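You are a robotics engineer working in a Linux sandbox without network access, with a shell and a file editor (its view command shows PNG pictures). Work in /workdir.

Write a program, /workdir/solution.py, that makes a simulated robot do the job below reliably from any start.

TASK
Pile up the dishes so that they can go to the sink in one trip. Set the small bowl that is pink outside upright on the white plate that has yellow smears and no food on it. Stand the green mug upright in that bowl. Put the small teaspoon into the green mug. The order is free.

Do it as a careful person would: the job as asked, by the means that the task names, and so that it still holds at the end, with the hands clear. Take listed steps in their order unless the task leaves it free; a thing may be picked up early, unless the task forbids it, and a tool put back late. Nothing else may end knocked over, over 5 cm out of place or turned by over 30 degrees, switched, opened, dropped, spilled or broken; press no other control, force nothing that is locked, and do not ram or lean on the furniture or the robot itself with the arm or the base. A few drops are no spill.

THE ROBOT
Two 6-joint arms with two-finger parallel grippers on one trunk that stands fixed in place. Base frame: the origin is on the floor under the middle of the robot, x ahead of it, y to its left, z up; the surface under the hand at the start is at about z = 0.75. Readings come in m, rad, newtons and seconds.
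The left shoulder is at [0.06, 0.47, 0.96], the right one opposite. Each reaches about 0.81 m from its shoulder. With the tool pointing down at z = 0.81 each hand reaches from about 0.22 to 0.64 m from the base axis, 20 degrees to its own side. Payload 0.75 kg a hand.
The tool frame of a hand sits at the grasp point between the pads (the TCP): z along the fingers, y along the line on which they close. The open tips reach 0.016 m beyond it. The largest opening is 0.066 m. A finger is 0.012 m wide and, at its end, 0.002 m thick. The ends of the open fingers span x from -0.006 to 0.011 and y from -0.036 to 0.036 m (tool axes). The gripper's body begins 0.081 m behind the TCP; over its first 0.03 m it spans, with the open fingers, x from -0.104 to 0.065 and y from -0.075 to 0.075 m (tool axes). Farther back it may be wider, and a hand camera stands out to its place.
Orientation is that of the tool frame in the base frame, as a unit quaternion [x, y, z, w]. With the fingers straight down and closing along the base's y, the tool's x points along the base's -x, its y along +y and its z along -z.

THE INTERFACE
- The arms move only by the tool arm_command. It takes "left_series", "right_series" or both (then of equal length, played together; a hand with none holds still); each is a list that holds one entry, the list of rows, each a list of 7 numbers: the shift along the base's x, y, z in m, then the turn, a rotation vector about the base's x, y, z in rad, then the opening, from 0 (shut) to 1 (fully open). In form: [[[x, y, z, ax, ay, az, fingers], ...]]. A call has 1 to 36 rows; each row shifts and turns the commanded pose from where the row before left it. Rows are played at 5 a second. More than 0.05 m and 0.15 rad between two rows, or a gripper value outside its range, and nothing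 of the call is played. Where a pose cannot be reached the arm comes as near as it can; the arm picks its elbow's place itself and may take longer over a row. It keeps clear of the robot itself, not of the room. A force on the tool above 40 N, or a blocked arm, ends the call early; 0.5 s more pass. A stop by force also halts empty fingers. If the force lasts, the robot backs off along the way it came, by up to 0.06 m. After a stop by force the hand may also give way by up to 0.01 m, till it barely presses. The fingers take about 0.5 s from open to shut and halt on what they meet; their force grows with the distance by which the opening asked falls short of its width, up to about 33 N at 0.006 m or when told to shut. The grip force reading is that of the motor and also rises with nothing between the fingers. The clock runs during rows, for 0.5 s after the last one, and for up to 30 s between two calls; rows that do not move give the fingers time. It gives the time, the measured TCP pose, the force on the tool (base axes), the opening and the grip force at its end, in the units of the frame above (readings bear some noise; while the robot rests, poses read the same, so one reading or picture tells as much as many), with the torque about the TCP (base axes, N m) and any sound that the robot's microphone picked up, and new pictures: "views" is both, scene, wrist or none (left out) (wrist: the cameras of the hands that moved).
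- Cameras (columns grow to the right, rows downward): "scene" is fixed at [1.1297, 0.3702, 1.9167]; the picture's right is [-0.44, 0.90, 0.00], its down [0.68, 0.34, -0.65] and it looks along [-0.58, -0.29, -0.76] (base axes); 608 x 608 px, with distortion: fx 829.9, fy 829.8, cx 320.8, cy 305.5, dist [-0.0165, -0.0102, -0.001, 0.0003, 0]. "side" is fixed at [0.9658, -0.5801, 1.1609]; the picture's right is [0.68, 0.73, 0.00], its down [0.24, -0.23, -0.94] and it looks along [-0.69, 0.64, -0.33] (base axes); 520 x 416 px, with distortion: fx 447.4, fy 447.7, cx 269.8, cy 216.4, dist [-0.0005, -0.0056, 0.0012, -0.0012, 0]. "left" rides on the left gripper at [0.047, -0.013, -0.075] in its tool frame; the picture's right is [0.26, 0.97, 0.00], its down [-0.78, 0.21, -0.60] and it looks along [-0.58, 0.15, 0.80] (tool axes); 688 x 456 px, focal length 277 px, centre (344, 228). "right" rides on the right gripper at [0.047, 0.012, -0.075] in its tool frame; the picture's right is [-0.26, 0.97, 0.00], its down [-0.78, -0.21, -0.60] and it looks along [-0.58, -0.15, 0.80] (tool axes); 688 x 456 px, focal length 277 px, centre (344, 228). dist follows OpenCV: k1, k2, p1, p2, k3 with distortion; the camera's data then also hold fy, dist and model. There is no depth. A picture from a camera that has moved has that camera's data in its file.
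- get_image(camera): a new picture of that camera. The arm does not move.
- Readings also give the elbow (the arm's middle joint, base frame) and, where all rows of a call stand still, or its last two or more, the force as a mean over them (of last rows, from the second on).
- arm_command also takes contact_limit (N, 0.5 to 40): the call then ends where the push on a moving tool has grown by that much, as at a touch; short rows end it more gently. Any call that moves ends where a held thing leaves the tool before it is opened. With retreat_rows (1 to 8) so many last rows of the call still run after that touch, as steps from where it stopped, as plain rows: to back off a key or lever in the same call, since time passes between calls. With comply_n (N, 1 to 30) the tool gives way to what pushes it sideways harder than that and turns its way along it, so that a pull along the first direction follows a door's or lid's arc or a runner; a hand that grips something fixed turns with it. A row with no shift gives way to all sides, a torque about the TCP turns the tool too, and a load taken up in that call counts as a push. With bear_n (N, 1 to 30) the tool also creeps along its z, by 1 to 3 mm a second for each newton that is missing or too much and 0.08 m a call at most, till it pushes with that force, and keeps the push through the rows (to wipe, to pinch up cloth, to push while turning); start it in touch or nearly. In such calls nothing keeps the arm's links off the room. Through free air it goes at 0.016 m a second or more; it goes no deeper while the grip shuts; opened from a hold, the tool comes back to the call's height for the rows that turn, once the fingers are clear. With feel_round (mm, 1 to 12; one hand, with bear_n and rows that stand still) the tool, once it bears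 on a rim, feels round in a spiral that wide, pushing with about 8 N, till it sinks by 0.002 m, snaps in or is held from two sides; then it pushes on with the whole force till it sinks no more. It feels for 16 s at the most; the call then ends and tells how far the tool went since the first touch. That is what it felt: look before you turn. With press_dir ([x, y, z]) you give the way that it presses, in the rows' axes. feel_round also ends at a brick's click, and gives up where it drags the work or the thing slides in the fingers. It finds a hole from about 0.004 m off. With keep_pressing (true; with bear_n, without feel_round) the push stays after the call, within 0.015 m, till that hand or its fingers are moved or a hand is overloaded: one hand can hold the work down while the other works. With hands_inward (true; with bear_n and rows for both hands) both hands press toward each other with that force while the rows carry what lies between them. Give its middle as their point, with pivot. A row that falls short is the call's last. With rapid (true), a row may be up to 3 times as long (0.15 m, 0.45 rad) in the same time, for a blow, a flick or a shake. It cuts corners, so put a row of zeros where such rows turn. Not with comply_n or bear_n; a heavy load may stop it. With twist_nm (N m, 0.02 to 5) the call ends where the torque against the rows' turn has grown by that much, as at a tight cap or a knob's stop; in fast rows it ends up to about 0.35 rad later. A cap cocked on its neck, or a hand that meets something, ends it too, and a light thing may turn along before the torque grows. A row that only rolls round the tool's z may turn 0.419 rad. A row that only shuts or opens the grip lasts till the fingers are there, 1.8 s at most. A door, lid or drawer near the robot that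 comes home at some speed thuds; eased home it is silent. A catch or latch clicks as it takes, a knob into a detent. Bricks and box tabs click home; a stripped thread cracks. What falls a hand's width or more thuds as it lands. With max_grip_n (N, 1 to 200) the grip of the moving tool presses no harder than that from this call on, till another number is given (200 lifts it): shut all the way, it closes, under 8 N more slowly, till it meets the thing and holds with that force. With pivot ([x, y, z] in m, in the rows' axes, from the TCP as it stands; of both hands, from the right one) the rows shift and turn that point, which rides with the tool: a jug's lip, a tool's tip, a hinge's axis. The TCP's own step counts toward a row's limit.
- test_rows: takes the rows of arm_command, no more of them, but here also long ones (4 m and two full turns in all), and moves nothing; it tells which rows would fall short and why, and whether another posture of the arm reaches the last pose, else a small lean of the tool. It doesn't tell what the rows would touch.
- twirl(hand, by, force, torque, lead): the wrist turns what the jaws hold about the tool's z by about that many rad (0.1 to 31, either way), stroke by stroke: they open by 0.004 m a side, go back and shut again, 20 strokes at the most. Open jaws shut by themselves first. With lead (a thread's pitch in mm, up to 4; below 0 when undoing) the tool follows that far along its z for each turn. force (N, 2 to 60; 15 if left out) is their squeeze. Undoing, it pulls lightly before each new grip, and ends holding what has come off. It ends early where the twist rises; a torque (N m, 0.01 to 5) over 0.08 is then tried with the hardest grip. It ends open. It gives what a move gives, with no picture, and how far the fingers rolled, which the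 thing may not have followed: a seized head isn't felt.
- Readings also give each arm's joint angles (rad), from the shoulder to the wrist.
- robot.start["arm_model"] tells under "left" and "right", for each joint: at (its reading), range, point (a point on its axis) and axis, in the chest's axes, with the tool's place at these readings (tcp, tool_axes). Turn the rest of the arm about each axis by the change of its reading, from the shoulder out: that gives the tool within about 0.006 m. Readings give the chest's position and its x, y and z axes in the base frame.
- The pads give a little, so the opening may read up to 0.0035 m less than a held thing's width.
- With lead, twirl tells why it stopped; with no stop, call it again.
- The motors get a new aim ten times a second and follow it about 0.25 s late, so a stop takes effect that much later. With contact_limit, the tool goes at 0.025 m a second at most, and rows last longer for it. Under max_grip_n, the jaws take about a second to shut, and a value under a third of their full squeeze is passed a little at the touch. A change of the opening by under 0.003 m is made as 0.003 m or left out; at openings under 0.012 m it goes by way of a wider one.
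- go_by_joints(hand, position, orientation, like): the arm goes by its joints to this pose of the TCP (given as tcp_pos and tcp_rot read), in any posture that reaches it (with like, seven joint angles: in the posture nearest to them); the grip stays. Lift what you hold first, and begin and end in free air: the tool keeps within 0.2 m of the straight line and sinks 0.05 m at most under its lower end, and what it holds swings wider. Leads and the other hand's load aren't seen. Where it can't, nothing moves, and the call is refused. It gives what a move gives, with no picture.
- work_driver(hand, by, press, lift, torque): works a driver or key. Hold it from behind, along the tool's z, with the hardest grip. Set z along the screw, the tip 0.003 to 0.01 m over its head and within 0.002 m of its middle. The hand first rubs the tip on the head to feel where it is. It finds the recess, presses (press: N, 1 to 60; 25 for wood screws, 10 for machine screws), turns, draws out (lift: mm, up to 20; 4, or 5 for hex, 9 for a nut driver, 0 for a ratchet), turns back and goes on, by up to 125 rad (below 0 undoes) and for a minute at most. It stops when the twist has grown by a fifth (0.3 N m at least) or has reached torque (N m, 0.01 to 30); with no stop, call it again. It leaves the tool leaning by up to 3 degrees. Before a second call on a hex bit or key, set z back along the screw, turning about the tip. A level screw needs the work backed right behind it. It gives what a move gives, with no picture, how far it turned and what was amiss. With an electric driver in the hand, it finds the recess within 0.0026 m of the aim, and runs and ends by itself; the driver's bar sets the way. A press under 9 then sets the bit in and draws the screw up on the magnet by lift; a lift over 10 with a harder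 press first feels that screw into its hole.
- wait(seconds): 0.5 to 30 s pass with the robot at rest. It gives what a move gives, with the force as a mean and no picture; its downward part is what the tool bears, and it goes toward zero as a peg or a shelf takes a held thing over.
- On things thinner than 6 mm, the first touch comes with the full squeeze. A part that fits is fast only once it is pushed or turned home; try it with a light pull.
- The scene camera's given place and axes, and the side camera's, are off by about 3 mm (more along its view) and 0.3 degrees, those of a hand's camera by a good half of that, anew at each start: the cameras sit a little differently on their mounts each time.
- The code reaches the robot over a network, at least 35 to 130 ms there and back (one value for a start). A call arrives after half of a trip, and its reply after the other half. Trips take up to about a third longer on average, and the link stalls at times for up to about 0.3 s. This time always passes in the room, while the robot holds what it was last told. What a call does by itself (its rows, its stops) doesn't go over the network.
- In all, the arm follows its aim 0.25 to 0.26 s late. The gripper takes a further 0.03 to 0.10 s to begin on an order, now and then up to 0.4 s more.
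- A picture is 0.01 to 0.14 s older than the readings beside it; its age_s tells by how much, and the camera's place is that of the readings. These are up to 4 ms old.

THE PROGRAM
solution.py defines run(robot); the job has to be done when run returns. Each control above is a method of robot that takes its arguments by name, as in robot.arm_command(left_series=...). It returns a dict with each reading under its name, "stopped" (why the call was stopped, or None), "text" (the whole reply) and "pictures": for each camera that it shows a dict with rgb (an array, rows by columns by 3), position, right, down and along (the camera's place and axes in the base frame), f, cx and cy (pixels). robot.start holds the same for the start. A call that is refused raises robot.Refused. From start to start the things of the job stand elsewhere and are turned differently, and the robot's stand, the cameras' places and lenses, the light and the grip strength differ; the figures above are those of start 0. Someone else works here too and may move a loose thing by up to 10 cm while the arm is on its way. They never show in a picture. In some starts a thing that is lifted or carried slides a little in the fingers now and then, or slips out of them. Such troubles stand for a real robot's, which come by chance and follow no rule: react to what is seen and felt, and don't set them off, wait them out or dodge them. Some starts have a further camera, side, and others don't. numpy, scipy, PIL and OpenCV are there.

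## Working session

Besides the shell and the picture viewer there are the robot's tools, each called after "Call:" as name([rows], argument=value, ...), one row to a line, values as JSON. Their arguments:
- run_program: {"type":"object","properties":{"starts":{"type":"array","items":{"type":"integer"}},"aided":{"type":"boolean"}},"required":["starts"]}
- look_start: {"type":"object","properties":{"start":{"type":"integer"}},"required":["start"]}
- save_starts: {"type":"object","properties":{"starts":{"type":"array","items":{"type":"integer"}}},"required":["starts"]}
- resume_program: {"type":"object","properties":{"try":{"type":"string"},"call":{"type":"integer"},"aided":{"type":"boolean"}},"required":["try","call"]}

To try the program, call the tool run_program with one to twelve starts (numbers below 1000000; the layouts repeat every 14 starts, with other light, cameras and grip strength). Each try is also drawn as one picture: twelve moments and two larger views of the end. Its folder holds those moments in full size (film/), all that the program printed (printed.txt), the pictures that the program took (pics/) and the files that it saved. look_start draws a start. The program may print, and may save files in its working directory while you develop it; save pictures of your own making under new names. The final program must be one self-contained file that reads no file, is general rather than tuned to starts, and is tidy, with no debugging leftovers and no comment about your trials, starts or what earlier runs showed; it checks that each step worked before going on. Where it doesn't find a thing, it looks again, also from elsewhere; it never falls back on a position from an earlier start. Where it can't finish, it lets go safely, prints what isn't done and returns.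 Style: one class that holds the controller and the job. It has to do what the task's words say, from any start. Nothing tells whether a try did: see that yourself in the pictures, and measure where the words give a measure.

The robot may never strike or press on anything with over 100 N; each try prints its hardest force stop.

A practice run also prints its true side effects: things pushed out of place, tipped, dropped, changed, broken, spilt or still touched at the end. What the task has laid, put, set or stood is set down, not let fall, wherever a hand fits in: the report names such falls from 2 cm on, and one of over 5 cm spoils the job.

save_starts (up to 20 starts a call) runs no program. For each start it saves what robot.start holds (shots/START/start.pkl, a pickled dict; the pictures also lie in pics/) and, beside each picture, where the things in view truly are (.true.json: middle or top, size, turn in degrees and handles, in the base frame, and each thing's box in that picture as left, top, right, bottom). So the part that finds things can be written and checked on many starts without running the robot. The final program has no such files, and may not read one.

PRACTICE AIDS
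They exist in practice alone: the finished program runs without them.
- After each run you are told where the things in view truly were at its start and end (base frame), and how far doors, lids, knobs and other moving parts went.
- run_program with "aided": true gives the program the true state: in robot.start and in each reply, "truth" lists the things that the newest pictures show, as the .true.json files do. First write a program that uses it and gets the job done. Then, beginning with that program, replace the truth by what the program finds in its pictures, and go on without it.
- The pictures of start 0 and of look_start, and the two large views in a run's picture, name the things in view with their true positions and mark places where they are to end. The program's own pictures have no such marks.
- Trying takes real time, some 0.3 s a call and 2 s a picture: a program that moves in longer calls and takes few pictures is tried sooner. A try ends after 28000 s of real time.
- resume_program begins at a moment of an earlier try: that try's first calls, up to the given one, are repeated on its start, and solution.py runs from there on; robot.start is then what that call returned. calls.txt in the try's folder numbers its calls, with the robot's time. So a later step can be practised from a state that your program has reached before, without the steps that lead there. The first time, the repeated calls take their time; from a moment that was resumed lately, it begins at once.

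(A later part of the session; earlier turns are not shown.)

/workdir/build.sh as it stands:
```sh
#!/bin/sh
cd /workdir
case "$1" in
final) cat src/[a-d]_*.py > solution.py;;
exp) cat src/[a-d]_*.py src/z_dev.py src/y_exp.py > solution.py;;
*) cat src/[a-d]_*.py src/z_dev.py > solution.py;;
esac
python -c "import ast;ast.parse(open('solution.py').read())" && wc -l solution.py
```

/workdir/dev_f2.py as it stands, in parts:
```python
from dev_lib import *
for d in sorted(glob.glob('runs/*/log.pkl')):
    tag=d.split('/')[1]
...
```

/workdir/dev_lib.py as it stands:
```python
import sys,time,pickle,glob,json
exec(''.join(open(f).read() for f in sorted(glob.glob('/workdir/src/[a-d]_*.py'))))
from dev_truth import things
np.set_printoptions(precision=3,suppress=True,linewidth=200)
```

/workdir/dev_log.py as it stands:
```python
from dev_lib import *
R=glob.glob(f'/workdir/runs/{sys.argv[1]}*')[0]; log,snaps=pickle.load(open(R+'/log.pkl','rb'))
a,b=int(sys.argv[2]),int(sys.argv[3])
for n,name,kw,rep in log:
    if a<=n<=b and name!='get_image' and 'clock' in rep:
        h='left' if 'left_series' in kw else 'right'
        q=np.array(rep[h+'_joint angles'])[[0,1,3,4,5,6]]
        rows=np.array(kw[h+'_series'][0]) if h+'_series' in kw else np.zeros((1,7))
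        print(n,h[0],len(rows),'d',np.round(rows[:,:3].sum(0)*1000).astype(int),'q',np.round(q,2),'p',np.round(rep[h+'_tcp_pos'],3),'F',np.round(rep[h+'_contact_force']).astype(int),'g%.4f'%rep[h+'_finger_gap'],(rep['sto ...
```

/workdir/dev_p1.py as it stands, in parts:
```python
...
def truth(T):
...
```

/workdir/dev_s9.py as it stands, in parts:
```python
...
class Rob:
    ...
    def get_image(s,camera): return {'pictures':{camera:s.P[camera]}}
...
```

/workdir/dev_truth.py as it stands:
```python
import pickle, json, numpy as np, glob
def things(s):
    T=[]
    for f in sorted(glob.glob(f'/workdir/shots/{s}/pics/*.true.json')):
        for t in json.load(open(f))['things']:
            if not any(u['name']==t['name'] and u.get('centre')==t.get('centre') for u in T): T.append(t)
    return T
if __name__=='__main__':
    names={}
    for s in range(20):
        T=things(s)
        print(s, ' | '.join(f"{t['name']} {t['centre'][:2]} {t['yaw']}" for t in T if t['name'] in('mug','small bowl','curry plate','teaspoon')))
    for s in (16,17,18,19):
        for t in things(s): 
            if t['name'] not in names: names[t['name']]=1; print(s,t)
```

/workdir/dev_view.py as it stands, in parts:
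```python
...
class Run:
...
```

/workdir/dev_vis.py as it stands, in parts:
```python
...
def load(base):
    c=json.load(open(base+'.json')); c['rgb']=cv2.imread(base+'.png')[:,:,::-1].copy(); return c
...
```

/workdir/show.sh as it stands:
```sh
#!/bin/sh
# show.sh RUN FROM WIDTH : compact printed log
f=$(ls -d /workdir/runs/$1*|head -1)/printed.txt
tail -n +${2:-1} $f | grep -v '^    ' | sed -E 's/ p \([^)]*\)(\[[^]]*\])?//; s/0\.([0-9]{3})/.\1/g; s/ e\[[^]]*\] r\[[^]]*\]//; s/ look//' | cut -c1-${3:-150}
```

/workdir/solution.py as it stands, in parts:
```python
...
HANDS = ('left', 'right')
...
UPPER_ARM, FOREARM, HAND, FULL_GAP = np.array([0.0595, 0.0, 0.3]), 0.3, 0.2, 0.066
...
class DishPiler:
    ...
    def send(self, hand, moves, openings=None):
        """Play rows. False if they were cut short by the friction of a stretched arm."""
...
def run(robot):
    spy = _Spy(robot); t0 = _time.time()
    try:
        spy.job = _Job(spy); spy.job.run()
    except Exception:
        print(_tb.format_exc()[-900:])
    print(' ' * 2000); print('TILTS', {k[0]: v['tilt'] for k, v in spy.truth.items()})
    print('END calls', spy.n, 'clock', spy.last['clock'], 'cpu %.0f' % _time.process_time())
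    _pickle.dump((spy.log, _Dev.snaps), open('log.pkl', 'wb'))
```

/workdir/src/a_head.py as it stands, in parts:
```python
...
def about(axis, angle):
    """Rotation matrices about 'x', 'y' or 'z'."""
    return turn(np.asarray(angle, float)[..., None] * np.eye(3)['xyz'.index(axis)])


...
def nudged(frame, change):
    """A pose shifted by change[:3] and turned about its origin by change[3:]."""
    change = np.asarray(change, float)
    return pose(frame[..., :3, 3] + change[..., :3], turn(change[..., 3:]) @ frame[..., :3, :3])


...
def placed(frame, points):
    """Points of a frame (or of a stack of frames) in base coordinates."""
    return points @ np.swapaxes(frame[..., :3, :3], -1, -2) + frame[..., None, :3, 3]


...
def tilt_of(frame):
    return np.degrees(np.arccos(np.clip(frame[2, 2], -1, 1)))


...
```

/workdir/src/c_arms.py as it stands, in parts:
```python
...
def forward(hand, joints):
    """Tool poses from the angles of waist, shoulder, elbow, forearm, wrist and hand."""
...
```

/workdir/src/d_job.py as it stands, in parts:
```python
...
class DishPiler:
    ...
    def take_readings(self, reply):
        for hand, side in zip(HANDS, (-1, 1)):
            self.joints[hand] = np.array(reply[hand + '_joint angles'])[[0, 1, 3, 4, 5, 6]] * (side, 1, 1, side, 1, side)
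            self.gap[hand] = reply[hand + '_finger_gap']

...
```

```bash
cd /workdir; cat > dev_m6.py <<'E'
from dev_lib import *
for tag in sys.argv[1:]:
    d=glob.glob(f'runs/{tag}*')[0]; log,snaps=pickle.load(open(d+'/log.pkl','rb')); last=None; print(tag)
    for n,name,kw,rep in log:
        T=rep.get('truth'); T=T.get('things') if isinstance(T,dict) else T
        if name!='arm_command' or not T: continue
        m=[t for t in T if t['name']=='mug' and t['centre'][2]>0.81]; s=[t for t in T if t['name']=='teaspoon']
        if not m or not s: continue
        m,s=m[0],s[0]; h='left' if 'left_series' in kw else 'right'; rows=np.array(kw[h+'_series'][0])
        if 0.8<s['centre'][2]<0.9 and (last is None or abs(s['centre'][2]-last[1])>0.0005 or m['tilt']!=last[0]):
            print('  ',n,'mugT',m['tilt'],np.round(m['centre'],3),'spoon',np.round(s['centre'],3),'T',s['tilt'],'g%.4f'%rep[h+'_finger_gap'],'d',np.round(rows[:,:3].sum(0)*1000).astype(int))
        last=(m['tilt'],s['centre'][2])
E
python dev_m6.py 025_start95 025_start96 025_start104 025_start98 025_start105 025_start103
```

```text
025_start95
   99 mugT 2 [ 0.299 -0.105  0.822] spoon [ 0.317 -0.118  0.858] T 96 g0.0013 d [  1  -2 -88]
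   102 mugT 2 [ 0.299 -0.105  0.822] spoon [ 0.318 -0.121  0.847] T 97 g0.0013 d [  3  -3 -12]
   103 mugT 1 [ 0.299 -0.105  0.821] spoon [ 0.319 -0.121  0.845] T 97 g0.0013 d [ 0  0 -4]
   104 mugT 0 [ 0.299 -0.105  0.821] spoon [ 0.319 -0.121  0.844] T 97 g0.0013 d [ 0  0 -4]
   105 mugT 2 [ 0.298 -0.105  0.821] spoon [ 0.319 -0.12   0.843] T 97 g0.0013 d [ 0  0 -4]
   106 mugT 8 [ 0.297 -0.105  0.82 ] spoon [ 0.329 -0.115  0.836] T 54 g0.0295 d [0 0 0]
025_start96
   103 mugT 6 [ 0.298 -0.097  0.821] spoon [ 0.283 -0.079  0.867] T 92 g0.0014 d [  2   3 -99]
   104 mugT 6 [ 0.298 -0.097  0.821] spoon [ 0.283 -0.08   0.86 ] T 94 g0.0014 d [ 4  2 -2]
   107 mugT 6 [ 0.298 -0.097  0.821] spoon [ 0.283 -0.079  0.851] T 94 g0.0014 d [ -3  -1 -13]
   108 mugT 9 [ 0.295 -0.098  0.821] spoon [ 0.284 -0.079  0.849] T 95 g0.0014 d [ 0  0 -4]
   109 mugT 10 [ 0.295 -0.098  0.821] spoon [ 0.283 -0.077  0.848] T 95 g0.0014 d [ 0  0 -4]
   110 mugT 10 [ 0.295 -0.098  0.821] spoon [ 0.272 -0.071  0.844] T 91 g0.0306 d [0 0 0]
025_start104
   132 mugT 3 [ 0.296 -0.008  0.821] spoon [ 0.363 -0.037  0.899] T 100 g0.0014 d [-131   81  127]
   141 mugT 3 [ 0.296 -0.008  0.821] spoon [0.275 0.005 0.871] T 99 g0.0014 d [ -6   0 -87]
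   144 mugT 3 [ 0.296 -0.008  0.821] spoon [0.277 0.002 0.858] T 99 g0.0014 d [  5  -2 -11]
   145 mugT 3 [ 0.296 -0.008  0.821] spoon [0.277 0.002 0.854] T 99 g0.0014 d [ 0  0 -4]
   146 mugT 8 [ 0.295 -0.005  0.821] spoon [0.272 0.016 0.842] T 101 g0.0303 d [0 0 0]
025_start98
   138 mugT 6 [ 0.289 -0.051  0.821] spoon [ 0.297 -0.057  0.857] T 74 g0.0070 d [ -5   3 -84]
   141 mugT 5 [ 0.289 -0.051  0.821] spoon [ 0.298 -0.056  0.849] T 74 g0.0072 d [  3   2 -10]
   146 mugT 5 [ 0.29  -0.052  0.821] spoon [ 0.298 -0.054  0.848] T 72 g0.0070 d [ 0  0 -4]
   148 mugT 12 [ 0.286 -0.05   0.819] spoon [ 0.297 -0.056  0.834] T 68 g0.0304 d [0 0 0]
   169 mugT 11 [ 0.287 -0.036  0.82 ] spoon [ 0.297 -0.042  0.835] T 67 g0.0038 d [0 0 0]
   170 mugT 9 [ 0.286 -0.038  0.832] spoon [ 0.295 -0.045  0.848] T 65 g0.0035 d [ 3  3 45]
   171 mugT 8 [ 0.29  -0.035  0.843] spoon [ 0.299 -0.042  0.858] T 65 g0.0035 d [0 0 7]
   177 mugT 1 [ 0.291 -0.031  0.849] spoon [ 0.297 -0.038  0.866] T 56 g0.0035 d [ -5   1 -68]
   178 mugT 1 [ 0.292 -0.033  0.838] spoon [ 0.299 -0.039  0.855] T 56 g0.0035 d [ 5 -1 -7]
   181 mugT 3 [ 0.291 -0.035  0.828] spoon [ 0.298 -0.04   0.845] T 55 g0.0035 d [ -3   1 -10]
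   182 mugT 3 [ 0.291 -0.034  0.825] spoon [ 0.298 -0.04   0.842] T 55 g0.0035 d [-1 -1 -7]
   183 mugT 3 [ 0.291 -0.034  0.821] spoon [ 0.298 -0.039  0.839] T 55 g0.0035 d [ 0  0 -4]
   184 mugT 3 [ 0.291 -0.034  0.821] spoon [ 0.298 -0.039  0.838] T 56 g0.0035 d [ 0  0 -4]
   185 mugT 4 [ 0.291 -0.034  0.821] spoon [ 0.298 -0.039  0.838] T 57 g0.0038 d [ 0  0 -4]
   187 mugT 2 [ 0.289 -0.035  0.821] spoon [ 0.296 -0.042  0.837] T 58 g0.0296 d [0 0 0]
025_start105
   126 mugT 5 [ 0.299 -0.109  0.821] spoon [ 0.281 -0.111  0.867] T 73 g0.0074 d [  1  -2 -87]
   129 mugT 5 [ 0.299 -0.109  0.821] spoon [ 0.279 -0.11   0.855] T 74 g0.0074 d [ -1   0 -11]
   130 mugT 5 [ 0.299 -0.109  0.821] spoon [ 0.279 -0.11   0.852] T 74 g0.0074 d [ 0  0 -4]
   131 mugT 8 [ 0.298 -0.108  0.821] spoon [ 0.271 -0.095  0.84 ] T 58 g0.0309 d [0 0 0]
025_start103
   101 mugT 5 [ 0.389 -0.123  0.82 ] spoon [ 0.374 -0.114  0.869] T 75 g0.0070 d [  2  -1 -90]
   104 mugT 5 [ 0.389 -0.123  0.82 ] spoon [ 0.366 -0.109  0.858] T 75 g0.0070 d [-10   7 -12]
   105 mugT 5 [ 0.389 -0.123  0.82 ] spoon [ 0.366 -0.108  0.855] T 75 g0.0070 d [ 0  0 -4]
   106 mugT 5 [ 0.389 -0.123  0.82 ] spoon [ 0.356 -0.098  0.841] T 63 g0.0300 d [0 0 0]
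```

```bash
cd /workdir; cat dev_view.py | head -40; cat > dev_m7.py <<'E'
from dev_view import *
rows_out=[]
for d in sorted(glob.glob('runs/*/log.pkl')):
    tag=d.split('/')[1]
    if int(tag[:3])<int(sys.argv[1]): continue
    R=Run(tag); prev=None; prevT=None
    for n,name,kw,rep in R.log:
        if name!='arm_command': continue
        T=rep.get('truth'); T=T.get('things') if isinstance(T,dict) else T
        h='left' if 'left_series' in kw else 'right'; rows=np.array(kw[h+'_series'][0])
        m=[t for t in T or [] if t['name']=='mug' and t['centre'][2]>0.81]; s=[t for t in T or [] if t['name']=='teaspoon']
        if m and s and prevT and prev[h+'_finger_gap']<0.012 and rep[h+'_finger_gap']>0.025 and s[0]['centre'][2]>0.82:
            sn=[x for x in R.looks if x[0]=='look' and x[2]<n][-1]; st=sn[4]
            if st['held'] and st['held'].name=='spoon':
                q=np.array(rep[h+'_joint angles'])[[0,1,3,4,5,6]]*((-1,1,1,-1,1,-1) if h=='left' else 1)
                tool=nudged(forward(h,q),st['error'][h]); mug=st['things']['mug']
                zs=np.linspace(0.016,-0.05,12); w=np.interp(zs,(-0.055,-0.02,0.016),(0.02,0.013,0.006)); th=np.interp(zs,(-0.055,-0.02,0.016),(0.02,0.012,0.002))
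                P=np.array([[a*wi,b*(0.015+c*ti),z] for z,wi,ti in zip(zs,w,th) for a in(-1,0,1) for b in(-1,1) for c in (0,1)])
                L=placed(np.linalg.inv(mug)@tool,P); dd=np.hypot(np.hypot(L[:,0],L[:,1])-0.037,L[:,2]-0.093)-0.002
                tip=placed(np.linalg.inv(mug)@tool,np.array([[0,0,0.016]]))[0]
                rows_out.append((dd.min()*1000,'%s %d clear %.0f tip r%.0f z%.0f tooltilt %.0f g%.1f mugT %d->%d moved %.1f spoon z %.3f->%.3f'%(tag[1:],n,dd.min()*1000,1000*np.hypot(*tip[:2]),1000*(tip[2]-0.095),180-tilt_of(tool),1000*prev[h+'_finger_gap'],prevT[0]['tilt'],m[0]['tilt'],1000*np.linalg.norm(np.subtract(prevT[0]['centre'],m[0]['centre'])),prevT[1]['centre'][2],s[0]['centre'][2])))
        prev=rep; prevT=(m[0],s[0]) if m and s else None
for r in sorted(rows_out): print(r[1])
E
python dev_m7.py 16
```

```text
from dev_lib import *
from PIL import Image
import copy
class Run:
    def __init__(s,tag):
        s.dir=glob.glob(f'/workdir/runs/{tag}*')[0]; s.log,s.snaps=pickle.load(open(s.dir+'/log.pkl','rb'))
        s.files={}; 
        nums={c:sorted(glob.glob(f'{s.dir}/pics/*_{c}.png')) for c in ('scene','left','right','side')}
        for n,name,kw,rep in s.log:
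            for c in rep['pictures']: s.files[n,c]=nums[c].pop(0)
        s.looks=[x for x in s.snaps if x[0] in('look','survey')]
    def pic(s,n,c):
        rep=[e for e in s.log if e[0]==n][0][3]
        return dict(rep['pictures'][c],rgb=np.array(Image.open(s.files[n,c]).convert('RGB')))
    def pics(s,snap):
        kind,hand,n=snap[:3]
        if n==0: return {c:s.pic(0,c) for c in ('scene','left','right')}
        out={}
        for (k,c) in sorted(s.files):
            if k>n and k<=n+2 and c not in out: out[c]=s.pic(k,c)
        return out
    def find(s,n): return min(s.looks,key=lambda x:abs(x[2]+(2 if x[0]=='look' else 1)-n))
    def job(s,state):
        j=DishPiler.__new__(DishPiler); vars(j).update(copy.deepcopy(state)); j.park=lambda h:None; return j
def draw(v,rgb,things,camera=None,scale=1):
    camera=v.camera if camera is None else camera
    im=cv2.resize(np.ascontiguousarray(rgb[:,:,::-1]),None,fx=scale,fy=scale,interpolation=cv2.INTER_CUBIC)
    for n,f in things.items():
        if n=='spoon': P=spoon_points(SPOON[:,0],(-1,1))
        else:
            P=outline(v,n,f,camera,40)[0]
            if n=='mug': P=np.r_[P,np.insert(HANDLE,1,0.0,axis=1)]
        for u in project(v,placed(f,P),camera):
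            if abs(u).max()<3000: cv2.circle(im,tuple(int(round(a)) for a in (u+0.5)*scale-0.5),1,(255,255,0),-1)
    return im
def panel(R,snap,state=None,gain=1.0):
    kind,hand,n,before,after,truth=snap; st=state or after; P=R.pics(snap); j=R.job(st)
    v=make_view(P['scene']); im=draw(v,P['scene']['rgb'],j.things,scale=1.5)
    c=project(v,(j.tool(hand)[:3,3] if hand else j.things.get('plate',pose((0.4,0,0.8)))[:3,3]+(0.08,0,0.03))[None])[0]*1.5
    a=cv2.getRectSubPix(im,(342,342),(float(c[0]),float(c[1])))
25_start98 148 clear 3 tip r15 z-3 tooltilt 58 g6.7 mugT 5->12 moved 4.9 spoon z 0.848->0.834
16_start72 157 clear 4 tip r32 z11 tooltilt 71 g7.4 mugT 3->4 moved 0.0 spoon z 0.850->0.844
25_start95 106 clear 4 tip r26 z8 tooltilt 62 g1.3 mugT 2->8 moved 1.4 spoon z 0.843->0.836
16_start75 143 clear 5 tip r26 z10 tooltilt 49 g7.2 mugT 6->6 moved 0.0 spoon z 0.847->0.840
24_start92 166 clear 5 tip r28 z12 tooltilt 75 g6.8 mugT 6->6 moved 0.0 spoon z 0.854->0.846
25_start106 170 clear 5 tip r29 z10 tooltilt 72 g7.1 mugT 3->3 moved 0.0 spoon z 0.858->0.844
16_start64 199 clear 7 tip r29 z20 tooltilt 84 g8.0 mugT 6->6 moved 0.0 spoon z 0.863->0.844
16_start66 103 clear 9 tip r31 z15 tooltilt 62 g8.0 mugT 10->17 moved 4.2 spoon z 0.846->0.837
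16_start54 105 clear 9 tip r24 z9 tooltilt 35 g0.0 mugT 5->5 moved 0.0 spoon z 0.843->0.843
25_start104 146 clear 9 tip r28 z16 tooltilt 73 g1.4 mugT 3->8 moved 3.2 spoon z 0.854->0.842
16_start77 126 clear 9 tip r23 z10 tooltilt 43 g7.8 mugT 3->3 moved 1.0 spoon z 0.847->0.844
16_start70 174 clear 10 tip r25 z13 tooltilt 73 g7.1 mugT 4->4 moved 0.0 spoon z 0.850->0.843
16_start74 178 clear 10 tip r21 z12 tooltilt 64 g7.0 mugT 11->11 moved 0.0 spoon z 0.845->0.839
25_start99 107 clear 10 tip r23 z10 tooltilt 45 g7.2 mugT 3->3 moved 0.0 spoon z 0.850->0.844
25_start101 163 clear 11 tip r20 z14 tooltilt 73 g7.2 mugT 5->5 moved 0.0 spoon z 0.854->0.840
25_start102 257 clear 11 tip r23 z17 tooltilt 73 g1.6 mugT 1->2 moved 1.0 spoon z 0.864->0.842
17_start90 331 clear 11 tip r19 z19 tooltilt 73 g6.6 mugT 6->6 moved 0.0 spoon z 0.852->0.838
16_start68 137 clear 12 tip r30 z18 tooltilt 47 g8.2 mugT 9->9 moved 0.0 spoon z 0.850->0.844
25_start103 106 clear 12 tip r17 z12 tooltilt 44 g7.0 mugT 5->5 moved 0.0 spoon z 0.855->0.841
17_start83 146 clear 12 tip r23 z16 tooltilt 61 g7.0 mugT 2->2 moved 0.0 spoon z 0.859->0.842
25_start105 131 clear 12 tip r18 z12 tooltilt 41 g7.4 mugT 5->8 moved 1.4 spoon z 0.852->0.840
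16_start76 244 clear 13 tip r18 z15 tooltilt 63 g7.7 mugT 3->9 moved 3.6 spoon z 0.847->0.838
16_start82 107 clear 14 tip r34 z17 tooltilt 35 g8.4 mugT 2->2 moved 0.0 spoon z 0.847->0.846
17_start85 204 clear 14 tip r23 z20 tooltilt 72 g5.0 mugT 4->4 moved 0.0 spoon z 0.861->0.842
17_start84 181 clear 14 tip r17 z24 tooltilt 81 g7.2 mugT 6->7 moved 0.0 spoon z 0.855->0.842
25_start96 110 clear 15 tip r13 z10 tooltilt 18 g1.4 mugT 10->10 moved 0.0 spoon z 0.848->0.844
25_start97 141 clear 15 tip r20 z17 tooltilt 44 g7.2 mugT 8->8 moved 0.0 spoon z 0.857->0.839
17_start91 161 clear 16 tip r23 z21 tooltilt 53 g7.3 mugT 2->3 moved 1.0 spoon z 0.853->0.842
17_start94 194 clear 16 tip r25 z18 tooltilt 54 g7.0 mugT 4->4 moved 0.0 spoon z 0.855->0.840
16_start47 108 clear 18 tip r18 z19 tooltilt 56 g8.1 mugT 10->10 moved 0.0 spoon z 0.844->0.835
17_start88 234 clear 18 tip r25 z22 tooltilt 66 g6.9 mugT 3->2 moved 0.0 spoon z 0.855->0.842
17_start86 182 clear 18 tip r30 z25 tooltilt 71 g8.2 mugT 4->5 moved 0.0 spoon z 0.858->0.842
17_start89 232 clear 22 tip r25 z26 tooltilt 56 g8.4 mugT 3->3 moved 0.0 spoon z 0.855->0.841
25_start100 209 clear 28 tip r28 z35 tooltilt 69 g7.0 mugT 3->3 moved 1.0 spoon z 0.864->0.841
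```

```bash
cd /workdir; cat > src/y_exp.py <<'E'

class _Exp(_Dev):
    def line(self, tag):
        r = self.robot.last; m = self.robot.truth.get('mug'); s = self.robot.truth.get('spoon'); h = self.h
        print(self.robot.n, tag, 'z%.4f' % r[h + '_tcp_pos'][2], 'g%.4f' % self.gap[h], m and (m['centre'], m['tilt']), s and (s['centre'], s['tilt']))

    def run(self):
        h = self.h = min(HANDS, key=lambda h: self.gap[h])
        self.robot.get_image(camera='scene')
        self.line('start')
        for g in (0.012, 0.016, 0.02, 0.025, 0.03):
            self.opening[h] = g / FULL_GAP
            self.send(h, np.zeros((3, 6))); self.line('open')


_Job = _Exp
E
./build.sh exp; sed -i "s/print(' ' \* 2000); //" solution.py
```

```text
1668 solution.py
```

Call:
resume_program(try="025_start104", call=145, aided=true)

```text
start 104: the program ran to its end; ended at 201 s after 6 calls; force stops 0; side effects: none; picture: runs/026_start104/film.png
truly, at the start (base frame, m): small bowl middle [0.33, 0.241, 0.781], turned 34.0 degrees; curry plate middle [0.288, -0.006, 0.764], turned -61.0 degrees; mug middle [0.659, 0.148, 0.797], turned 59.0 degrees; teaspoon middle [0.577, -0.072, 0.757], turned -107.0 degrees; toothpick holder middle [0.279, -0.211, 0.764], turned -46.0 degrees; holder cap middle [0.255, -0.234, 0.764], turned -49.0 degrees
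truly, at the end (base frame, m): small bowl middle [0.286, -0.009, 0.786], turned 20.0 degrees; curry plate middle [0.288, -0.006, 0.764], turned -61.0 degrees; mug middle [0.295, -0.005, 0.821], turned 16.0 degrees; teaspoon middle [0.272, 0.016, 0.842], turned -56.0 degrees; toothpick holder middle [0.279, -0.211, 0.764], turned -46.0 degrees; holder cap middle [0.255, -0.234, 0.764], turned -49.0 degrees; tumbler middle [0.53, 0.445, 0.796], turned -90.0 degrees
1 start z0.8876 g0.0014 ([0.296, -0.008, 0.821], 3) ([0.277, 0.002, 0.853], 99)
2 open z0.8872 g0.0126 ([0.295, -0.005, 0.821], 8) ([0.272, 0.016, 0.842], 101)
3 open z0.8867 g0.0156 ([0.295, -0.005, 0.821], 8) ([0.272, 0.016, 0.842], 101)
4 open z0.8867 g0.0204 ([0.295, -0.005, 0.821], 8) ([0.272, 0.016, 0.842], 101)
5 open z0.8868 g0.0255 ([0.295, -0.005, 0.821], 8) ([0.272, 0.016, 0.842], 101)
6 open z0.8874 g0.0306 ([0.295, -0.005, 0.821], 8) ([0.272, 0.016, 0.842], 101)
TILTS {'b': 0, 'p': 0, 'm': 8, 's': 101}
END calls 6 clock 201.1 cpu 1
```

Call:
resume_program(try="025_start105", call=130, aided=true)

```text
start 105: the program ran to its end; ended at 188 s after 6 calls; force stops 0; side effects: none; picture: runs/027_start105/film.png
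truly, at the start (base frame, m): small bowl middle [0.257, 0.155, 0.781], turned 170.0 degrees; curry plate middle [0.286, -0.118, 0.764], turned -103.0 degrees; mug middle [0.519, 0.141, 0.797], turned 76.0 degrees; teaspoon middle [0.576, -0.16, 0.757], turned -46.0 degrees; tumbler middle [0.53, 0.345, 0.796], turned -90.0 degrees; toothpick holder middle [0.279, -0.311, 0.764], turned -46.0 degrees; bread crumb middle [0.61, 0.2, 0.752], turned -90.0 degrees; holder cap middle [0.255, -0.334, 0.764], turned -49.0 degrees; mug middle [0.665, 0.325, 0.797], turned 110.0 degrees
truly, at the end (base frame, m): small bowl middle [0.291, -0.113, 0.786], turned 170.0 degrees; curry plate middle [0.286, -0.118, 0.764], turned -103.0 degrees; mug middle [0.298, -0.108, 0.821], turned 22.0 degrees; teaspoon middle [0.271, -0.095, 0.84], turned -59.0 degrees; toothpick holder middle [0.279, -0.311, 0.764], turned -46.0 degrees; holder cap middle [0.255, -0.334, 0.764], turned -49.0 degrees; tumbler middle [0.53, 0.345, 0.796], turned -90.0 degrees
1 start z0.8884 g0.0074 ([0.299, -0.109, 0.821], 5) ([0.279, -0.11, 0.851], 74)
2 open z0.8874 g0.0123 ([0.298, -0.108, 0.821], 8) ([0.271, -0.095, 0.84], 58)
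3 open z0.8878 g0.0164 ([0.298, -0.108, 0.821], 8) ([0.271, -0.095, 0.84], 58)
4 open z0.8874 g0.0204 ([0.298, -0.108, 0.821], 8) ([0.271, -0.095, 0.84], 58)
5 open z0.8868 g0.0254 ([0.298, -0.108, 0.821], 8) ([0.271, -0.095, 0.84], 58)
6 open z0.8867 g0.0304 ([0.298, -0.108, 0.821], 8) ([0.271, -0.095, 0.84], 58)
TILTS {'b': 0, 'p': 0, 'm': 8, 's': 58}
END calls 6 clock 188.4 cpu 1
```

```bash
cd /workdir; cat > dev_m8.py <<'E'
from dev_view import *
out=[]
for d in sorted(glob.glob('runs/*/log.pkl')):
    tag=d.split('/')[1]
    if int(tag[:3])<int(sys.argv[1]): continue
    R=Run(tag); prev=None; prevT=None
    for n,name,kw,rep in R.log:
        if name!='arm_command': continue
        T=rep.get('truth'); T=T.get('things') if isinstance(T,dict) else T
        h='left' if 'left_series' in kw else 'right'
        m=[t for t in T or [] if t['name']=='mug' and t['centre'][2]>0.81]; s=[t for t in T or [] if t['name']=='teaspoon']; b=[t for t in T or [] if t['name']=='small bowl']
        if m and s and b and prevT and prev[h+'_finger_gap']<0.012 and rep[h+'_finger_gap']>0.025 and s[0]['centre'][2]>0.82:
            bef=[x for x in R.looks if x[0]=='look' and x[2]<n]; aft=[x for x in R.looks if x[0]=='look' and x[2]>n]
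            if bef and aft and bef[-1][4]['held'] and bef[-1][4]['held'].name=='spoon':
                yaw=np.radians(m[0]['yaw']); Rz=about('z',-yaw)
                rel=lambda t:Rz@(np.array(t['centre'])-m[0]['centre'])+(0.019,0,0)
                sp=rel(s[0]); up=Rz@aft[0][4]['things']['mug'][:3,2]; up0=Rz@bef[-1][4]['things']['mug'][:3,2]
                dm=Rz@(np.array(m[0]['centre'])-prevT[0]['centre'])*1000
                lean=np.degrees(np.arctan2(sp[1],sp[0]))
                out.append((abs(lean),'%s lean %4.0f T %d->%d d%s est %s->%s off %s'%(tag[1:],lean,prevT[0]['tilt'],m[0]['tilt'],np.round(dm).astype(int),np.round(np.degrees(up0[:2])).astype(int),np.round(np.degrees(up[:2])).astype(int),np.round(-1000*rel(b[0])[:2]).astype(int))))
        prev=rep; prevT=(m[0],s[0]) if m and s else None
for r in sorted(out): print(r[1])
E
python dev_m8.py 14
```

```text
16_start70 lean   -3 T 4->4 d[0 0 0] est [1 0]->[1 0] off [-11   0]
14_start42 lean    5 T 2->2 d[0 0 0] est [ 1 -3]->[-4 -7] off [-10  -2]
17_start86 lean   19 T 4->5 d[0 0 0] est [-2  2]->[-2 -1] off [-10  -1]
25_start98 lean   29 T 5->12 d[ 4 -1 -2] est [ 3 -1]->[-10   9] off [-7  1]
14_start53 lean  -30 T 4->4 d[0 1 0] est [-3 -2]->[-3  0] off [-10   0]
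14_start52 lean   42 T 4->4 d[0 0 0] est [0 0]->[ 1 -1] off [-11   0]
17_start84 lean  -49 T 6->7 d[0 0 0] est [ 0 -3]->[ 0 -4] off [-12   2]
16_start64 lean   52 T 6->6 d[0 0 0] est [ 5 -2]->[2 0] off [-11   0]
16_start66 lean  -57 T 10->17 d[ 0 -4 -1] est [-1 -5]->[ -3 -12] off [-9 -3]
17_start94 lean   59 T 4->4 d[0 0 0] est [-1  0]->[0 2] off [-9 -1]
24_start92 lean   63 T 6->6 d[0 0 0] est [ 3 -3]->[ 5 -4] off [-11  -2]
15_start58 lean   66 T 6->16 d[ 1  6 -1] est [ 0 -1]->[-3 16] off [-8  5]
16_start76 lean   71 T 3->9 d[0 4 0] est [-2  5]->[0 6] off [-10   2]
16_start72 lean   72 T 3->4 d[0 0 0] est [ 3 -5]->[4 5] off [-10   1]
17_start91 lean   75 T 2->3 d[-1  1  0] est [4 2]->[3 0] off [-11   0]
17_start83 lean  -75 T 2->2 d[0 0 0] est [3 1]->[3 1] off [-10  -2]
25_start100 lean  -78 T 3->3 d[0 1 0] est [4 0]->[-4 -1] off [-11   1]
14_start46 lean   81 T 2->2 d[0 0 0] est [-3 -2]->[-2 -1] off [-10   1]
25_start104 lean   84 T 3->8 d[0 3 0] est [ 3 -4]->[2 3] off [-9  1]
25_start102 lean  -88 T 1->2 d[ 0 -1  0] est [-4  1]->[-2 -2] off [-10   1]
25_start105 lean   93 T 5->8 d[-1  1  0] est [3 2]->[2 4] off [-11   2]
14_start45 lean  -93 T 2->2 d[0 0 0] est [2 4]->[ 3 -1] off [-10   1]
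15_start60 lean  -97 T 2->8 d[ 0 -3  0] est [-2 -1]->[-1 -5] off [-10  -2]
16_start74 lean  100 T 11->11 d[0 0 0] est [-3  1]->[-2 -7] off [-9 -2]
15_start62 lean  100 T 4->11 d[ 1  5 -1] est [ 3 -2]->[ 1 10] off [-10   3]
25_start106 lean -102 T 3->3 d[0 0 0] est [1 3]->[1 4] off [-11   0]
15_start59 lean -103 T 2->2 d[0 0 0] est [3 1]->[ 2 -2] off [-10   0]
17_start88 lean  104 T 3->2 d[0 0 0] est [1 0]->[1 0] off [-9  1]
17_start85 lean -106 T 4->4 d[0 0 0] est [ 4 -4]->[ 2 -6] off [-11  -2]
15_start63 lean  108 T 2->10 d[ 4  1 -2] est [2 2]->[-3 -8] off [-8  0]
14_start49 lean  110 T 4->4 d[-1  1  0] est [ 1 -2]->[3 4] off [-11   0]
15_start57 lean -113 T 5->5 d[0 0 0] est [ 4 -5]->[ 2 -5] off [-11  -2]
14_start48 lean  114 T 1->1 d[0 0 0] est [4 1]->[ 3 -3] off [-10   0]
15_start44 lean -118 T 3->3 d[0 0 0] est [-3 -6]->[-2 -4] off [-9 -2]
14_start50 lean  119 T 2->2 d[0 0 0] est [ 0 -1]->[1 0] off [-11  -3]
14_start51 lean -121 T 5->5 d[-1  0  0] est [ 2 -1]->[2 0] off [-10   0]
25_start95 lean  122 T 2->8 d[ 1  0 -1] est [-3 -2]->[-6  7] off [-8  2]
16_start54 lean -126 T 5->5 d[0 0 0] est [ 2 -1]->[0 0] off [-10   1]
25_start99 lean -128 T 3->3 d[0 0 0] est [-1  4]->[0 2] off [-9 -1]
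14_start43 lean -132 T 1->1 d[0 0 0] est [0 4]->[-3  2] off [-11   1]
15_start55 lean  133 T 5->5 d[0 0 0] est [ 2 -1]->[ 1 -1] off [-11   1]
25_start96 lean -134 T 10->10 d[0 0 0] est [ 2 -3]->[ 2 -5] off [-12  -1]
17_start90 lean  137 T 6->6 d[0 0 0] est [1 8]->[0 7] off [-9  0]
16_start82 lean -141 T 2->2 d[0 0 0] est [1 3]->[-1  2] off [-10  -1]
16_start68 lean -144 T 9->9 d[0 0 0] est [ 4 -5]->[ 3 -6] off [-10  -1]
25_start101 lean -144 T 5->5 d[0 0 0] est [ 0 -1]->[ 2 -3] off [-10   2]
16_start47 lean  144 T 10->10 d[0 0 0] est [-3  3]->[-4  1] off [-7  1]
16_start77 lean  147 T 3->3 d[0 1 0] est [1 2]->[-1  3] off [-9 -1]
25_start103 lean -151 T 5->5 d[0 0 0] est [-3  4]->[-5  2] off [-8  1]
15_start56 lean  156 T 4->4 d[0 0 0] est [ 2 -3]->[-1 -2] off [-11  -1]
25_start97 lean  162 T 8->8 d[0 0 0] est [-1 -4]->[ 0 -4] off [-10   1]
16_start75 lean -164 T 6->6 d[0 0 0] est [-2  6]->[-1  6] off [-9 -1]
15_start61 lean  166 T 3->3 d[0 0 0] est [0 0]->[0 1] off [-9 -1]
17_start89 lean  172 T 3->3 d[0 0 0] est [1 1]->[2 2] off [-10  -1]
```

```bash
cd /workdir; ./show.sh 025_start100 1 140 | awk '/UNDONE \[.spoon/{f=1} f' | grep -v sight; ./show.sh 025_start101 1 140 | grep -B8 -A6 STOPPED
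```

```text
UNDONE ['spoon']
PLAN spoon right 6.22 relay elbow 0.89 tilt 36 36 along -24 skew 0
86 land [21.5 19.1 11.1  7.1  4.1  3.3  3.2  3.2]
92 136s r S:bmp W: g.0060 s* (.617 -.098 .767 t3)[4 10 -5 T5]
93 SLIDE spoon [-14.   5.   7.] g.0060 T3 z.800
96 145s r S:bmp W: g.0060 s* (.520 -.200 .776 t0)[-2 9 -6 T4]
99 147s r S:bmp W: g.0060 s* (.521 -.199 .770 t0)[-2 9 -7 T4]
103 land [12.1  7.7  2.1 -1.3]
107 162s SURVEY m (.295 -.198 .773 t2)[-4 10 0 T3] b (.301 -.193 .755 t0)[-1 6 0 T0] s (.521 -.201 .750 t0)[-0 9 0 T5]
UNDONE ['spoon']
PLAN spoon right 0.97 direct elbow 1.16 tilt 9 63 along -33 skew 0
110 169s r S:bmp W:bmp g.0658 s (.521 -.201 .750 t0)[-0 9 0 T5]
124 land [16.7 14.5 12.4  9.6  5.4  2.3  2.   1.9  1.9]
129 192s r S:bmp W:p g.0070 s* (.521 -.194 .765 t1)[-1 16 -1 T5]
130 SLIDE spoon [-13.  -4.   5.] g.0070 T72 z1.001
132 201s r S:bmp W:m g.0070 s* (.310 -.202 .998 t71)[-3 4 -0 T72]
136 205s r S:bmp W: g.0070 s* (.309 -.202 .957 t72)[-3 3 0 T72]
137 SLIDE spoon [13. -7.  2.] g.0070 T43 z.979
139 210s r S:bmp W:p g.0070 s* (.293 -.219 .962 t74)[-18 -1 -15 T43]
143 213s r S:bmp W:bp g.0070 s* (.297 -.210 .958 t72)[-15 0 -16 T42]
144 SLIDE spoon [-10.  12.  -4.] g.0070 T73 z.970
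Trouble: the spoon does not come to rest above its place
148 221s r S:bmp W:bmp g.0070 s* (.309 -.203 .985 t72)[-3 2 -12 T73]
149 SLIDE spoon [ 11.   2. -10.] g.0070 T28 z.950
153 232s r S:mp W: g.0070 s* (.521 -.193 .774 t0)[-8 24 -10 T8]
156 234s r S:mp W: g.0070 s* (.522 -.193 .773 t1)[-7 23 -9 T8]
160 land [ 9.6  6.1  2.8 -2.1]
164 251s SURVEY m (.293 -.199 .774 t2)[-5 9 1 T3] b (.301 -.193 .755 t0)[-1 6 0 T0] s (.525 -.212 .750 t0)[0 6 0 T13]
UNDONE ['spoon']
PLAN spoon right 1.18 direct elbow 1.13 tilt 0 72 along -33 skew 0
167 258s r S:bmp W:bmp g.0660 s (.525 -.212 .750 t0)[0 6 0 T13]
182 land [17.9 17.8 17.6 14.9  8.7  6.9  3.2 -0.1 -0.2 -0.2]
188 283s r S:bmp W: g.0070 s* (.525 -.201 .771 t6)[-2 14 -3 T12]
189 SLIDE spoon [-11.  -4.   5.] g.0070 T68 z1.006
193 293s r S:bmp W:bmp g.0070 s* (.309 -.203 .997 t72)[-2 2 0 T68]
196 296s r S:bmp W:bm g.0070 s* (.308 -.202 .959 t72)[-3 1 1 T69]
199 300s r S:bmp W: g.0070 s* (.311 -.205 .870 t72)[-1 -0 3 T68]
208 land [10.   9.8  9.6  9.6  9.4 12.1]
212 320s SURVEY m (.302 -.207 .773 t5)[1 5 -1 T3] b (.301 -.193 .755 t0)[-1 6 0 T0]
215 324s r S:bmp W:bmp g.0660 
UNDONE []
TILTS {'b': 0, 'p': 0, 'm': 3, 's': 64}
END calls 216 clock 328.1 cpu 27
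102 163s SURVEY m (.358 -.143 .774 t2)[-2 -0 -0 T5] b (.370 -.136 .755 t0)[-0 -1 0 T0] s (.315 .098 .750 t0)[2 -3 0 T0]
UNDONE ['spoon']
PLAN spoon left 1.15 direct elbow 1.73 tilt 0 72 along -33 skew 0
106 174s l S:bmp W:bmp g.0660 s (.315 .098 .750 t0)[2 -3 0 T0]
109 187s sight z.856 s (.314 .102 .755 t2)[1 1 5 T0]
111 190s sight z.803 s (.315 .101 .754 t2)[2 -0 3 T0]
120 land [20.1 14.9 10.5  7.1  2.4 -1.5 -2.7 -2.7 -2.7]
121 200s sight z.766 s (.315 .101 .750 t1)[2 -0 -0 T0]
122 STOPPED stopped in row 4 (left hand): the force on the tool passed its limit a
Trouble: the left arm was stopped: stopped in row 4 (left hand): the force on the tool passed its limit at 40 N (the readings are from after
127 212s SURVEY m (.357 -.143 .773 t2)[-3 -0 -1 T5] b (.369 -.136 .755 t0)[-1 -1 0 T0] s (.313 .098 .750 t0)[2 -4 0 T0]
UNDONE ['spoon']
PLAN spoon left 1.13 direct elbow 1.74 tilt 0 72 along -33 skew 0
131 223s l S:bmp W:bmp g.0657 s (.313 .098 .750 t0)[2 -4 0 T0]
133 230s sight z.856 s (.313 .106 .754 t1)[2 4 4 T0]
```

```bash
cd /workdir; ./show.sh 025_start106 1 140 | grep -B7 -A3 Trouble; ./show.sh 025_start102 1 140 | awk '/UNDONE \[.mug/{f=1} f' | grep -v sight | head -64
```

```text
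34 land [11.1  7.1  3.1 -0.  -1.4]
38 57s SURVEY m (.667 -.083 .750 t0)[38 16 0 T0] b (.343 -.216 .755 t0)[2 5 -0 T0] s (.622 -.359 .750 t0)[1 7 0 T0]
UNDONE ['mug', 'spoon']
PLAN mug right 6.07 direct elbow 0.86 tilt 45 45 
41 63s r S:bmp W:m g.0425 m (.667 -.083 .750 t0)[38 16 0 T0]
44 65s r S:mp W:m g.0425 m (.667 -.083 .750 t0)[38 16 0 T0]
48 70s r S:mp W:m g.0425 m (.667 -.084 .750 t0)[6 2 0 T0]
Trouble: the fingers do not get round the mug
54 84s SURVEY m (.667 -.083 .750 t0)[5 3 0 T0] b (.342 -.216 .755 t0)[1 5 -0 T0] s (.622 -.360 .750 t0)[1 6 0 T0]
UNDONE ['mug', 'spoon']
PLAN mug right 5.49 direct elbow 0.93 tilt 45 45 
--
78 119s r S:bmp W:m g.0077 m* (.329 -.220 .793 t6)[7 1 4 T4]
84 land [10.8  7.3  5.5  4.   3.7  3.2]
88 137s SURVEY m (.336 -.196 .775 t5)[-2 3 0 T3] b (.341 -.209 .755 t0)[0 4 0 T0] s (.622 -.360 .750 t0)[1 6 0 T0]
UNDONE ['spoon']
PLAN spoon right 5.45 relay elbow 1.21 tilt 27 27 along -33 skew -30
90 144s sight z.854 s (.624 -.352 .748 t0)[3 14 -2 T0]
93 147s sight z.790 s (.624 -.352 .748 t0)[-45 -58 -2 T5]
Trouble: the spoon is not where it was
98 157s SURVEY m (.340 -.200 .774 t3)[-1 1 1 T3] b (.341 -.209 .755 t0)[0 4 0 T0] s (.671 -.288 .750 t0)[2 6 0 T5]
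UNDONE ['spoon']
PLAN spoon right 5.35 relay elbow 1.09 tilt 27 27 along -5 skew 0
UNDONE ['mug', 'spoon']
PLAN mug left 1.64 direct elbow 1.18 tilt 30 30 
40 57s l S:bmp W:bmp g.0421 m (.591 .145 .750 t0)[-1 14 1 T0]
43 59s l S:bmp W:bmp g.0421 m (.592 .145 .750 t0)[-1 14 0 T0]
47 63s l S:bmp W:mp g.0421 m (.592 .144 .750 t0)[2 13 0 T0]
52 68s l S:bmp W:mp g.0066 m* (.592 .148 .770 t2)[3 9 -2 T1]
53 SLIDE mug [-11.   2.   7.] g.0055 T9 z.895
56 75s l S:bmp W:bm g.0055 m* (.359 -.014 .845 t9)[-1 18 2 T9]
60 79s l S:bmp W:bmp g.0055 m* (.365 -.005 .841 t2)[-1 18 2 T1]
64 82s l S:bmp W:bmp g.0055 m* (.364 -.003 .794 t0)[-2 18 2 T1]
70 land [11.7  9.1  4.1  3.3  2.6  2.3]
74 99s SURVEY m (.364 -.017 .774 t12)[0 21 4 T11] b (.360 -.018 .755 t0)[2 15 0 T0] s (.543 -.068 .750 t0)[2 19 0 T0]
77 105s l S:bmp W:bmp g.0659 m (.363 -.019 .773 t12)[1 18 4 T11]
80 107s l S:bmp W:bmp g.0659 m (.364 -.017 .772 t11)[1 20 2 T11]
84 120s r S:bmp W:bmp g.0659 m (.364 -.018 .771 t11)[2 18 2 T11]
UNDONE ['mug', 'spoon']
PLAN mug right 2.59 direct elbow 1.24 tilt 9 10 
87 126s r S:bmp W:bmp g.0421 m (.364 -.019 .771 t12)[2 17 1 T11]
90 128s r S:bmp W:bmp g.0421 m (.364 -.019 .771 t12)[2 17 1 T11]
96 134s r S:bmp W:bm g.0421 m (.364 -.019 .772 t12)[2 17 2 T11]
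101 141s r S:bmp W:m g.0047 m* (.366 -.024 .785 t12)[4 20 -10 T11]
106 146s r S:bmp W:m g.0047 m* (.362 -.016 .848 t1)[2 20 -4 T2]
110 150s r S:bmp W:bm g.0047 m* (.363 -.022 .793 t2)[-0 17 -5 T2]
114 land [ 8.9  5.9  2.6 -0.8]
118 164s SURVEY m (.368 -.019 .773 t4)[2 16 -2 T1] b (.357 -.027 .755 t0)[3 16 -0 T0] s (.543 -.068 .750 t0)[2 19 0 T0]
UNDONE ['spoon']
PLAN spoon right 4.36 relay elbow 0.96 tilt 18 18 along -33 skew 15
130 land [18.4 13.4 10.5  9.3  5.1  3.7  3.5  3.6]
136 187s r S:bmp W: g.0016 s* (.544 -.079 .776 t3)[0 15 -2 T87]
139 191s r S:bmp W: g.0016 s* (.520 -.201 .774 t0)[0 18 -1 T89]
142 193s r S:bmp W: g.0016 s* (.520 -.200 .773 t0)[-0 18 -1 T90]
152 land [8.6 7.  4.3 1.  0.5 0.5 0.7]
156 214s SURVEY m (.358 -.017 .774 t1)[-4 17 -1 T1] b (.357 -.027 .755 t0)[3 16 -0 T0] s (.528 -.186 .750 t0)[2 22 0 T5]
UNDONE ['spoon']
PLAN spoon right 0.90 direct elbow 1.13 tilt 0 72 along -33 skew 0
159 222s r S:bmp W:bmp g.0659 s (.528 -.186 .750 t0)[2 22 0 T5]
172 land [20.2 15.5 11.6  6.7  1.9 -0.5 -1.4 -1.5 -1.4]
178 246s r S:bmp W: g.0062 s* (.530 -.192 .772 t2)[6 20 -1 T13]
180 STOPPED stopped in row 6 (right hand): the held thing left the tool; the comma
180 SLIDE spoon [ 67. 129. 171.] g.0000 T18 z.757
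Trouble: the right arm was stopped: stopped in row 6 (right hand): the held thing left the tool; the commanded pose is now the measured one
185 264s SURVEY m (.361 -.023 .774 t3)[-2 14 1 T1] b (.357 -.027 .755 t0)[3 16 0 T0] s (.532 -.018 .750 t0)[5 25 0 T18]
UNDONE ['spoon']
PLAN spoon right 6.47 relay elbow 0.86 tilt 27 27 along -24 skew 15
196 land [19.2 13.9 12.4 12.8 12.6 12.6 12.6]
202 295s r S:bmp W: g.0020 s* (.539 -.033 .775 t3)[9 13 -4 T84]
203 SLIDE spoon [-12.  13.   2.] g.0023 T85 z.794
206 302s r S:bmp W: g.0023 s* (.468 -.200 .775 t0)[12 11 -8 T85]
211 306s r S:bmp W: g.0023 s* (.472 -.200 .772 t0)[12 11 -9 T85]
215 land [10.3  5.3  2.1 -2.3]
219 322s SURVEY m (.367 -.020 .773 t4)[1 15 -2 T1] b (.357 -.027 .755 t0)[3 16 -0 T0] s (.458 -.191 .750 t0)[5 21 0 T13]
UNDONE ['spoon']
PLAN spoon right 1.30 direct elbow 1.56 tilt 0 72 along -33 skew 15
222 327s r S:bmp W:bmp g.0655 s (.458 -.191 .750 t0)[5 21 0 T13]
235 land [16.7 14.9  7.6  5.3  2.1 -2.7 -2.9 -2.8 -2.6]
241 348s r S:bmp W: g.0016 s* (.467 -.192 .775 t2)[11 18 -5 T86]
242 SLIDE spoon [ 11.  -3. -13.] g.0016 T98 z1.006
245 357s r S:bmp W:m g.0016 s* (.358 -.007 .999 t72)[5 27 -3 T97]
248 359s r S:bmp W:m g.0016 s* (.357 -.010 .956 t72)[6 26 -6 T98]
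251 363s r S:bmp W: g.0016 s* (.354 -.007 .869 t72)[6 25 -6 T98]
256 land [ 1.   0.7 -0.9 -1. ]
260 378s SURVEY m (.363 -.022 .774 t3)[-0 15 0 T2] b (.357 -.027 .755 t0)[3 16 -0 T0]
263 385s l S:bmp W:bmp g.0659 
UNDONE []
```

```bash
cd /workdir; python dev_log.py 025_start101 112 124; python dev_log.py 025_start100 129 149;  python dev_log.py 025_start100 196 209; python dev_view.py 025_start100 136 139 143
```

```text
112 l 3 d [  1   2 -12] q [ 0.91  0.55  1.72 -0.01  0.86  1.99] p [0.33  0.126 0.789] F [ 2 -4  6] g0.0420 
113 l 2 d [ 0  0 -4] q [ 0.91  0.56  1.73 -0.01  0.84  1.99] p [0.33  0.125 0.784] F [ 2 -3  5] g0.0420 
114 l 2 d [ 0  0 -4] q [ 0.91  0.57  1.73 -0.01  0.83  1.99] p [0.33  0.125 0.78 ] F [ 2 -3  6] g0.0420 
115 l 2 d [ 0  0 -4] q [ 0.91  0.58  1.73 -0.01  0.82  1.99] p [0.33  0.126 0.776] F [ 2 -4  6] g0.0420 
116 l 2 d [ 0  0 -4] q [ 0.91  0.59  1.73 -0.01  0.81  1.99] p [0.33  0.126 0.771] F [ 1 -3  6] g0.0420 
117 l 2 d [ 0  0 -4] q [ 0.91  0.6   1.73 -0.01  0.8   1.99] p [0.33  0.126 0.768] F [ 2 -4  5] g0.0420 
118 l 2 d [ 0  0 -4] q [ 0.91  0.6   1.73 -0.01  0.8   1.99] p [0.33  0.126 0.766] F [ 0  0 13] g0.0423 
119 l 2 d [ 0  0 -4] q [ 0.91  0.6   1.73 -0.01  0.8   1.99] p [0.33  0.126 0.766] F [-2  3 18] g0.0426 
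120 l 1 d [0 0 7] q [ 0.91  0.6   1.73 -0.01  0.8   1.99] p [0.33  0.126 0.766] F [-1  1  9] g0.0423 
122 l 5 d [ 0  0 -3] q [ 0.91  0.6   1.74 -0.01  0.8   1.99] p [0.327 0.127 0.766] F [0 0 0] g0.0066 stopped in row 4 (
123 l 2 d [0 0 0] q [ 0.91  0.6   1.74 -0.01  0.8   1.99] p [0.327 0.128 0.766] F [ 1 -1  0] g0.0066 
124 l 5 d [0 0 0] q [ 0.91  0.6   1.74 -0.01  0.8   1.99] p [0.327 0.128 0.766] F [ 1 -1  1] g0.0297 
130 r 34 d [-241   19  227] q [ 1.3  -0.04  2.06 -1.08  1.38 -1.1 ] p [ 0.309 -0.216  1.031] F [ 4 14 -1] g0.0070 
133 r 6 d [  0   3 -49] q [ 1.31  0.03  2.12 -1.11  1.33 -0.96] p [ 0.309 -0.215  0.993] F [-1  2  6] g0.0070 
134 r 2 d [-1  0 -4] q [ 1.31  0.04  2.13 -1.1   1.33 -0.94] p [ 0.308 -0.216  0.99 ] F [0 0 6] g0.0070 
137 r 15 d [  3 -17  22] q [ 0.97  0.21  1.57 -0.37  1.78 -0.66] p [ 0.31  -0.233  1.009] F [-10 -14  -5] g0.0070 
140 r 3 d [-2  4  2] q [ 0.98  0.21  1.59 -0.37  1.73 -0.62] p [ 0.31  -0.227  1.002] F [11 15  2] g0.0070 
141 r 2 d [-1 -1  3] q [ 0.98  0.2   1.59 -0.37  1.73 -0.62] p [ 0.31  -0.228  1.004] F [ 8 12 -2] g0.0070 
144 r 17 d [-1 14 -7] q [ 1.31 -0.09  2.24 -1.21  1.18 -1.05] p [ 0.308 -0.215  1.001] F [ 4 14 -3] g0.0070 
145 r 2 d [0 0 0] q [ 1.31 -0.09  2.25 -1.21  1.18 -1.05] p [ 0.308 -0.216  1.001] F [ 3 14 -2] g0.0070 
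146 r 5 d [ 0  0 32] q [ 1.31 -0.14  2.2  -1.17  1.21 -1.17] p [ 0.308 -0.215  1.029] F [  1   0 -11] g0.0070 
149 r 19 d [142   5 -67] q [ 0.66  0.2   1.64 -0.2   1.04 -1.66] p [ 0.444 -0.212  0.972] F [-12  -9  -2] g0.0070 
197 r 13 d [  4  -2 -89] q [ 1.32  0.33  2.19 -1.25  1.31 -0.6 ] p [ 0.314 -0.218  0.903] F [-2 -3  5] g0.0070 
200 r 4 d [ -3  -7 -13] q [ 1.32  0.34  2.2  -1.25  1.3  -0.57] p [ 0.314 -0.22   0.898] F [0 4 6] g0.0070 
201 r 2 d [-2 -6 -8] q [ 1.32  0.34  2.2  -1.25  1.3  -0.57] p [ 0.314 -0.22   0.897] F [1 3 6] g0.0070 
202 r 2 d [-2 -6 -7] q [ 1.32  0.34  2.2  -1.25  1.3  -0.57] p [ 0.314 -0.22   0.897] F [0 3 6] g0.0070 
203 r 2 d [-2 -6 -7] q [ 1.32  0.34  2.2  -1.25  1.3  -0.57] p [ 0.314 -0.221  0.897] F [0 3 5] g0.0070 
204 r 2 d [ 0  0 -4] q [ 1.32  0.34  2.2  -1.25  1.3  -0.57] p [ 0.314 -0.221  0.896] F [0 2 6] g0.0070 
205 r 2 d [ 0  0 -4] q [ 1.32  0.34  2.2  -1.25  1.3  -0.57] p [ 0.314 -0.221  0.896] F [0 2 5] g0.0070 
206 r 2 d [ 0  0 -4] q [ 1.32  0.34  2.21 -1.25  1.3  -0.57] p [ 0.313 -0.221  0.896] F [0 1 5] g0.0070 
207 r 2 d [ 0  0 -4] q [ 1.32  0.34  2.21 -1.25  1.3  -0.57] p [ 0.313 -0.221  0.896] F [0 0 4] g0.0070 
208 r 1 d [ 0  0 15] q [ 1.32  0.34  2.21 -1.24  1.31 -0.61] p [ 0.312 -0.223  0.899] F [  2   2 -10] g0.0070 
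209 r 5 d [0 0 0] q [ 1.32  0.33  2.2  -1.24  1.31 -0.62] p [ 0.312 -0.223  0.901] F [ 1 -1 -7] g0.0301 
```

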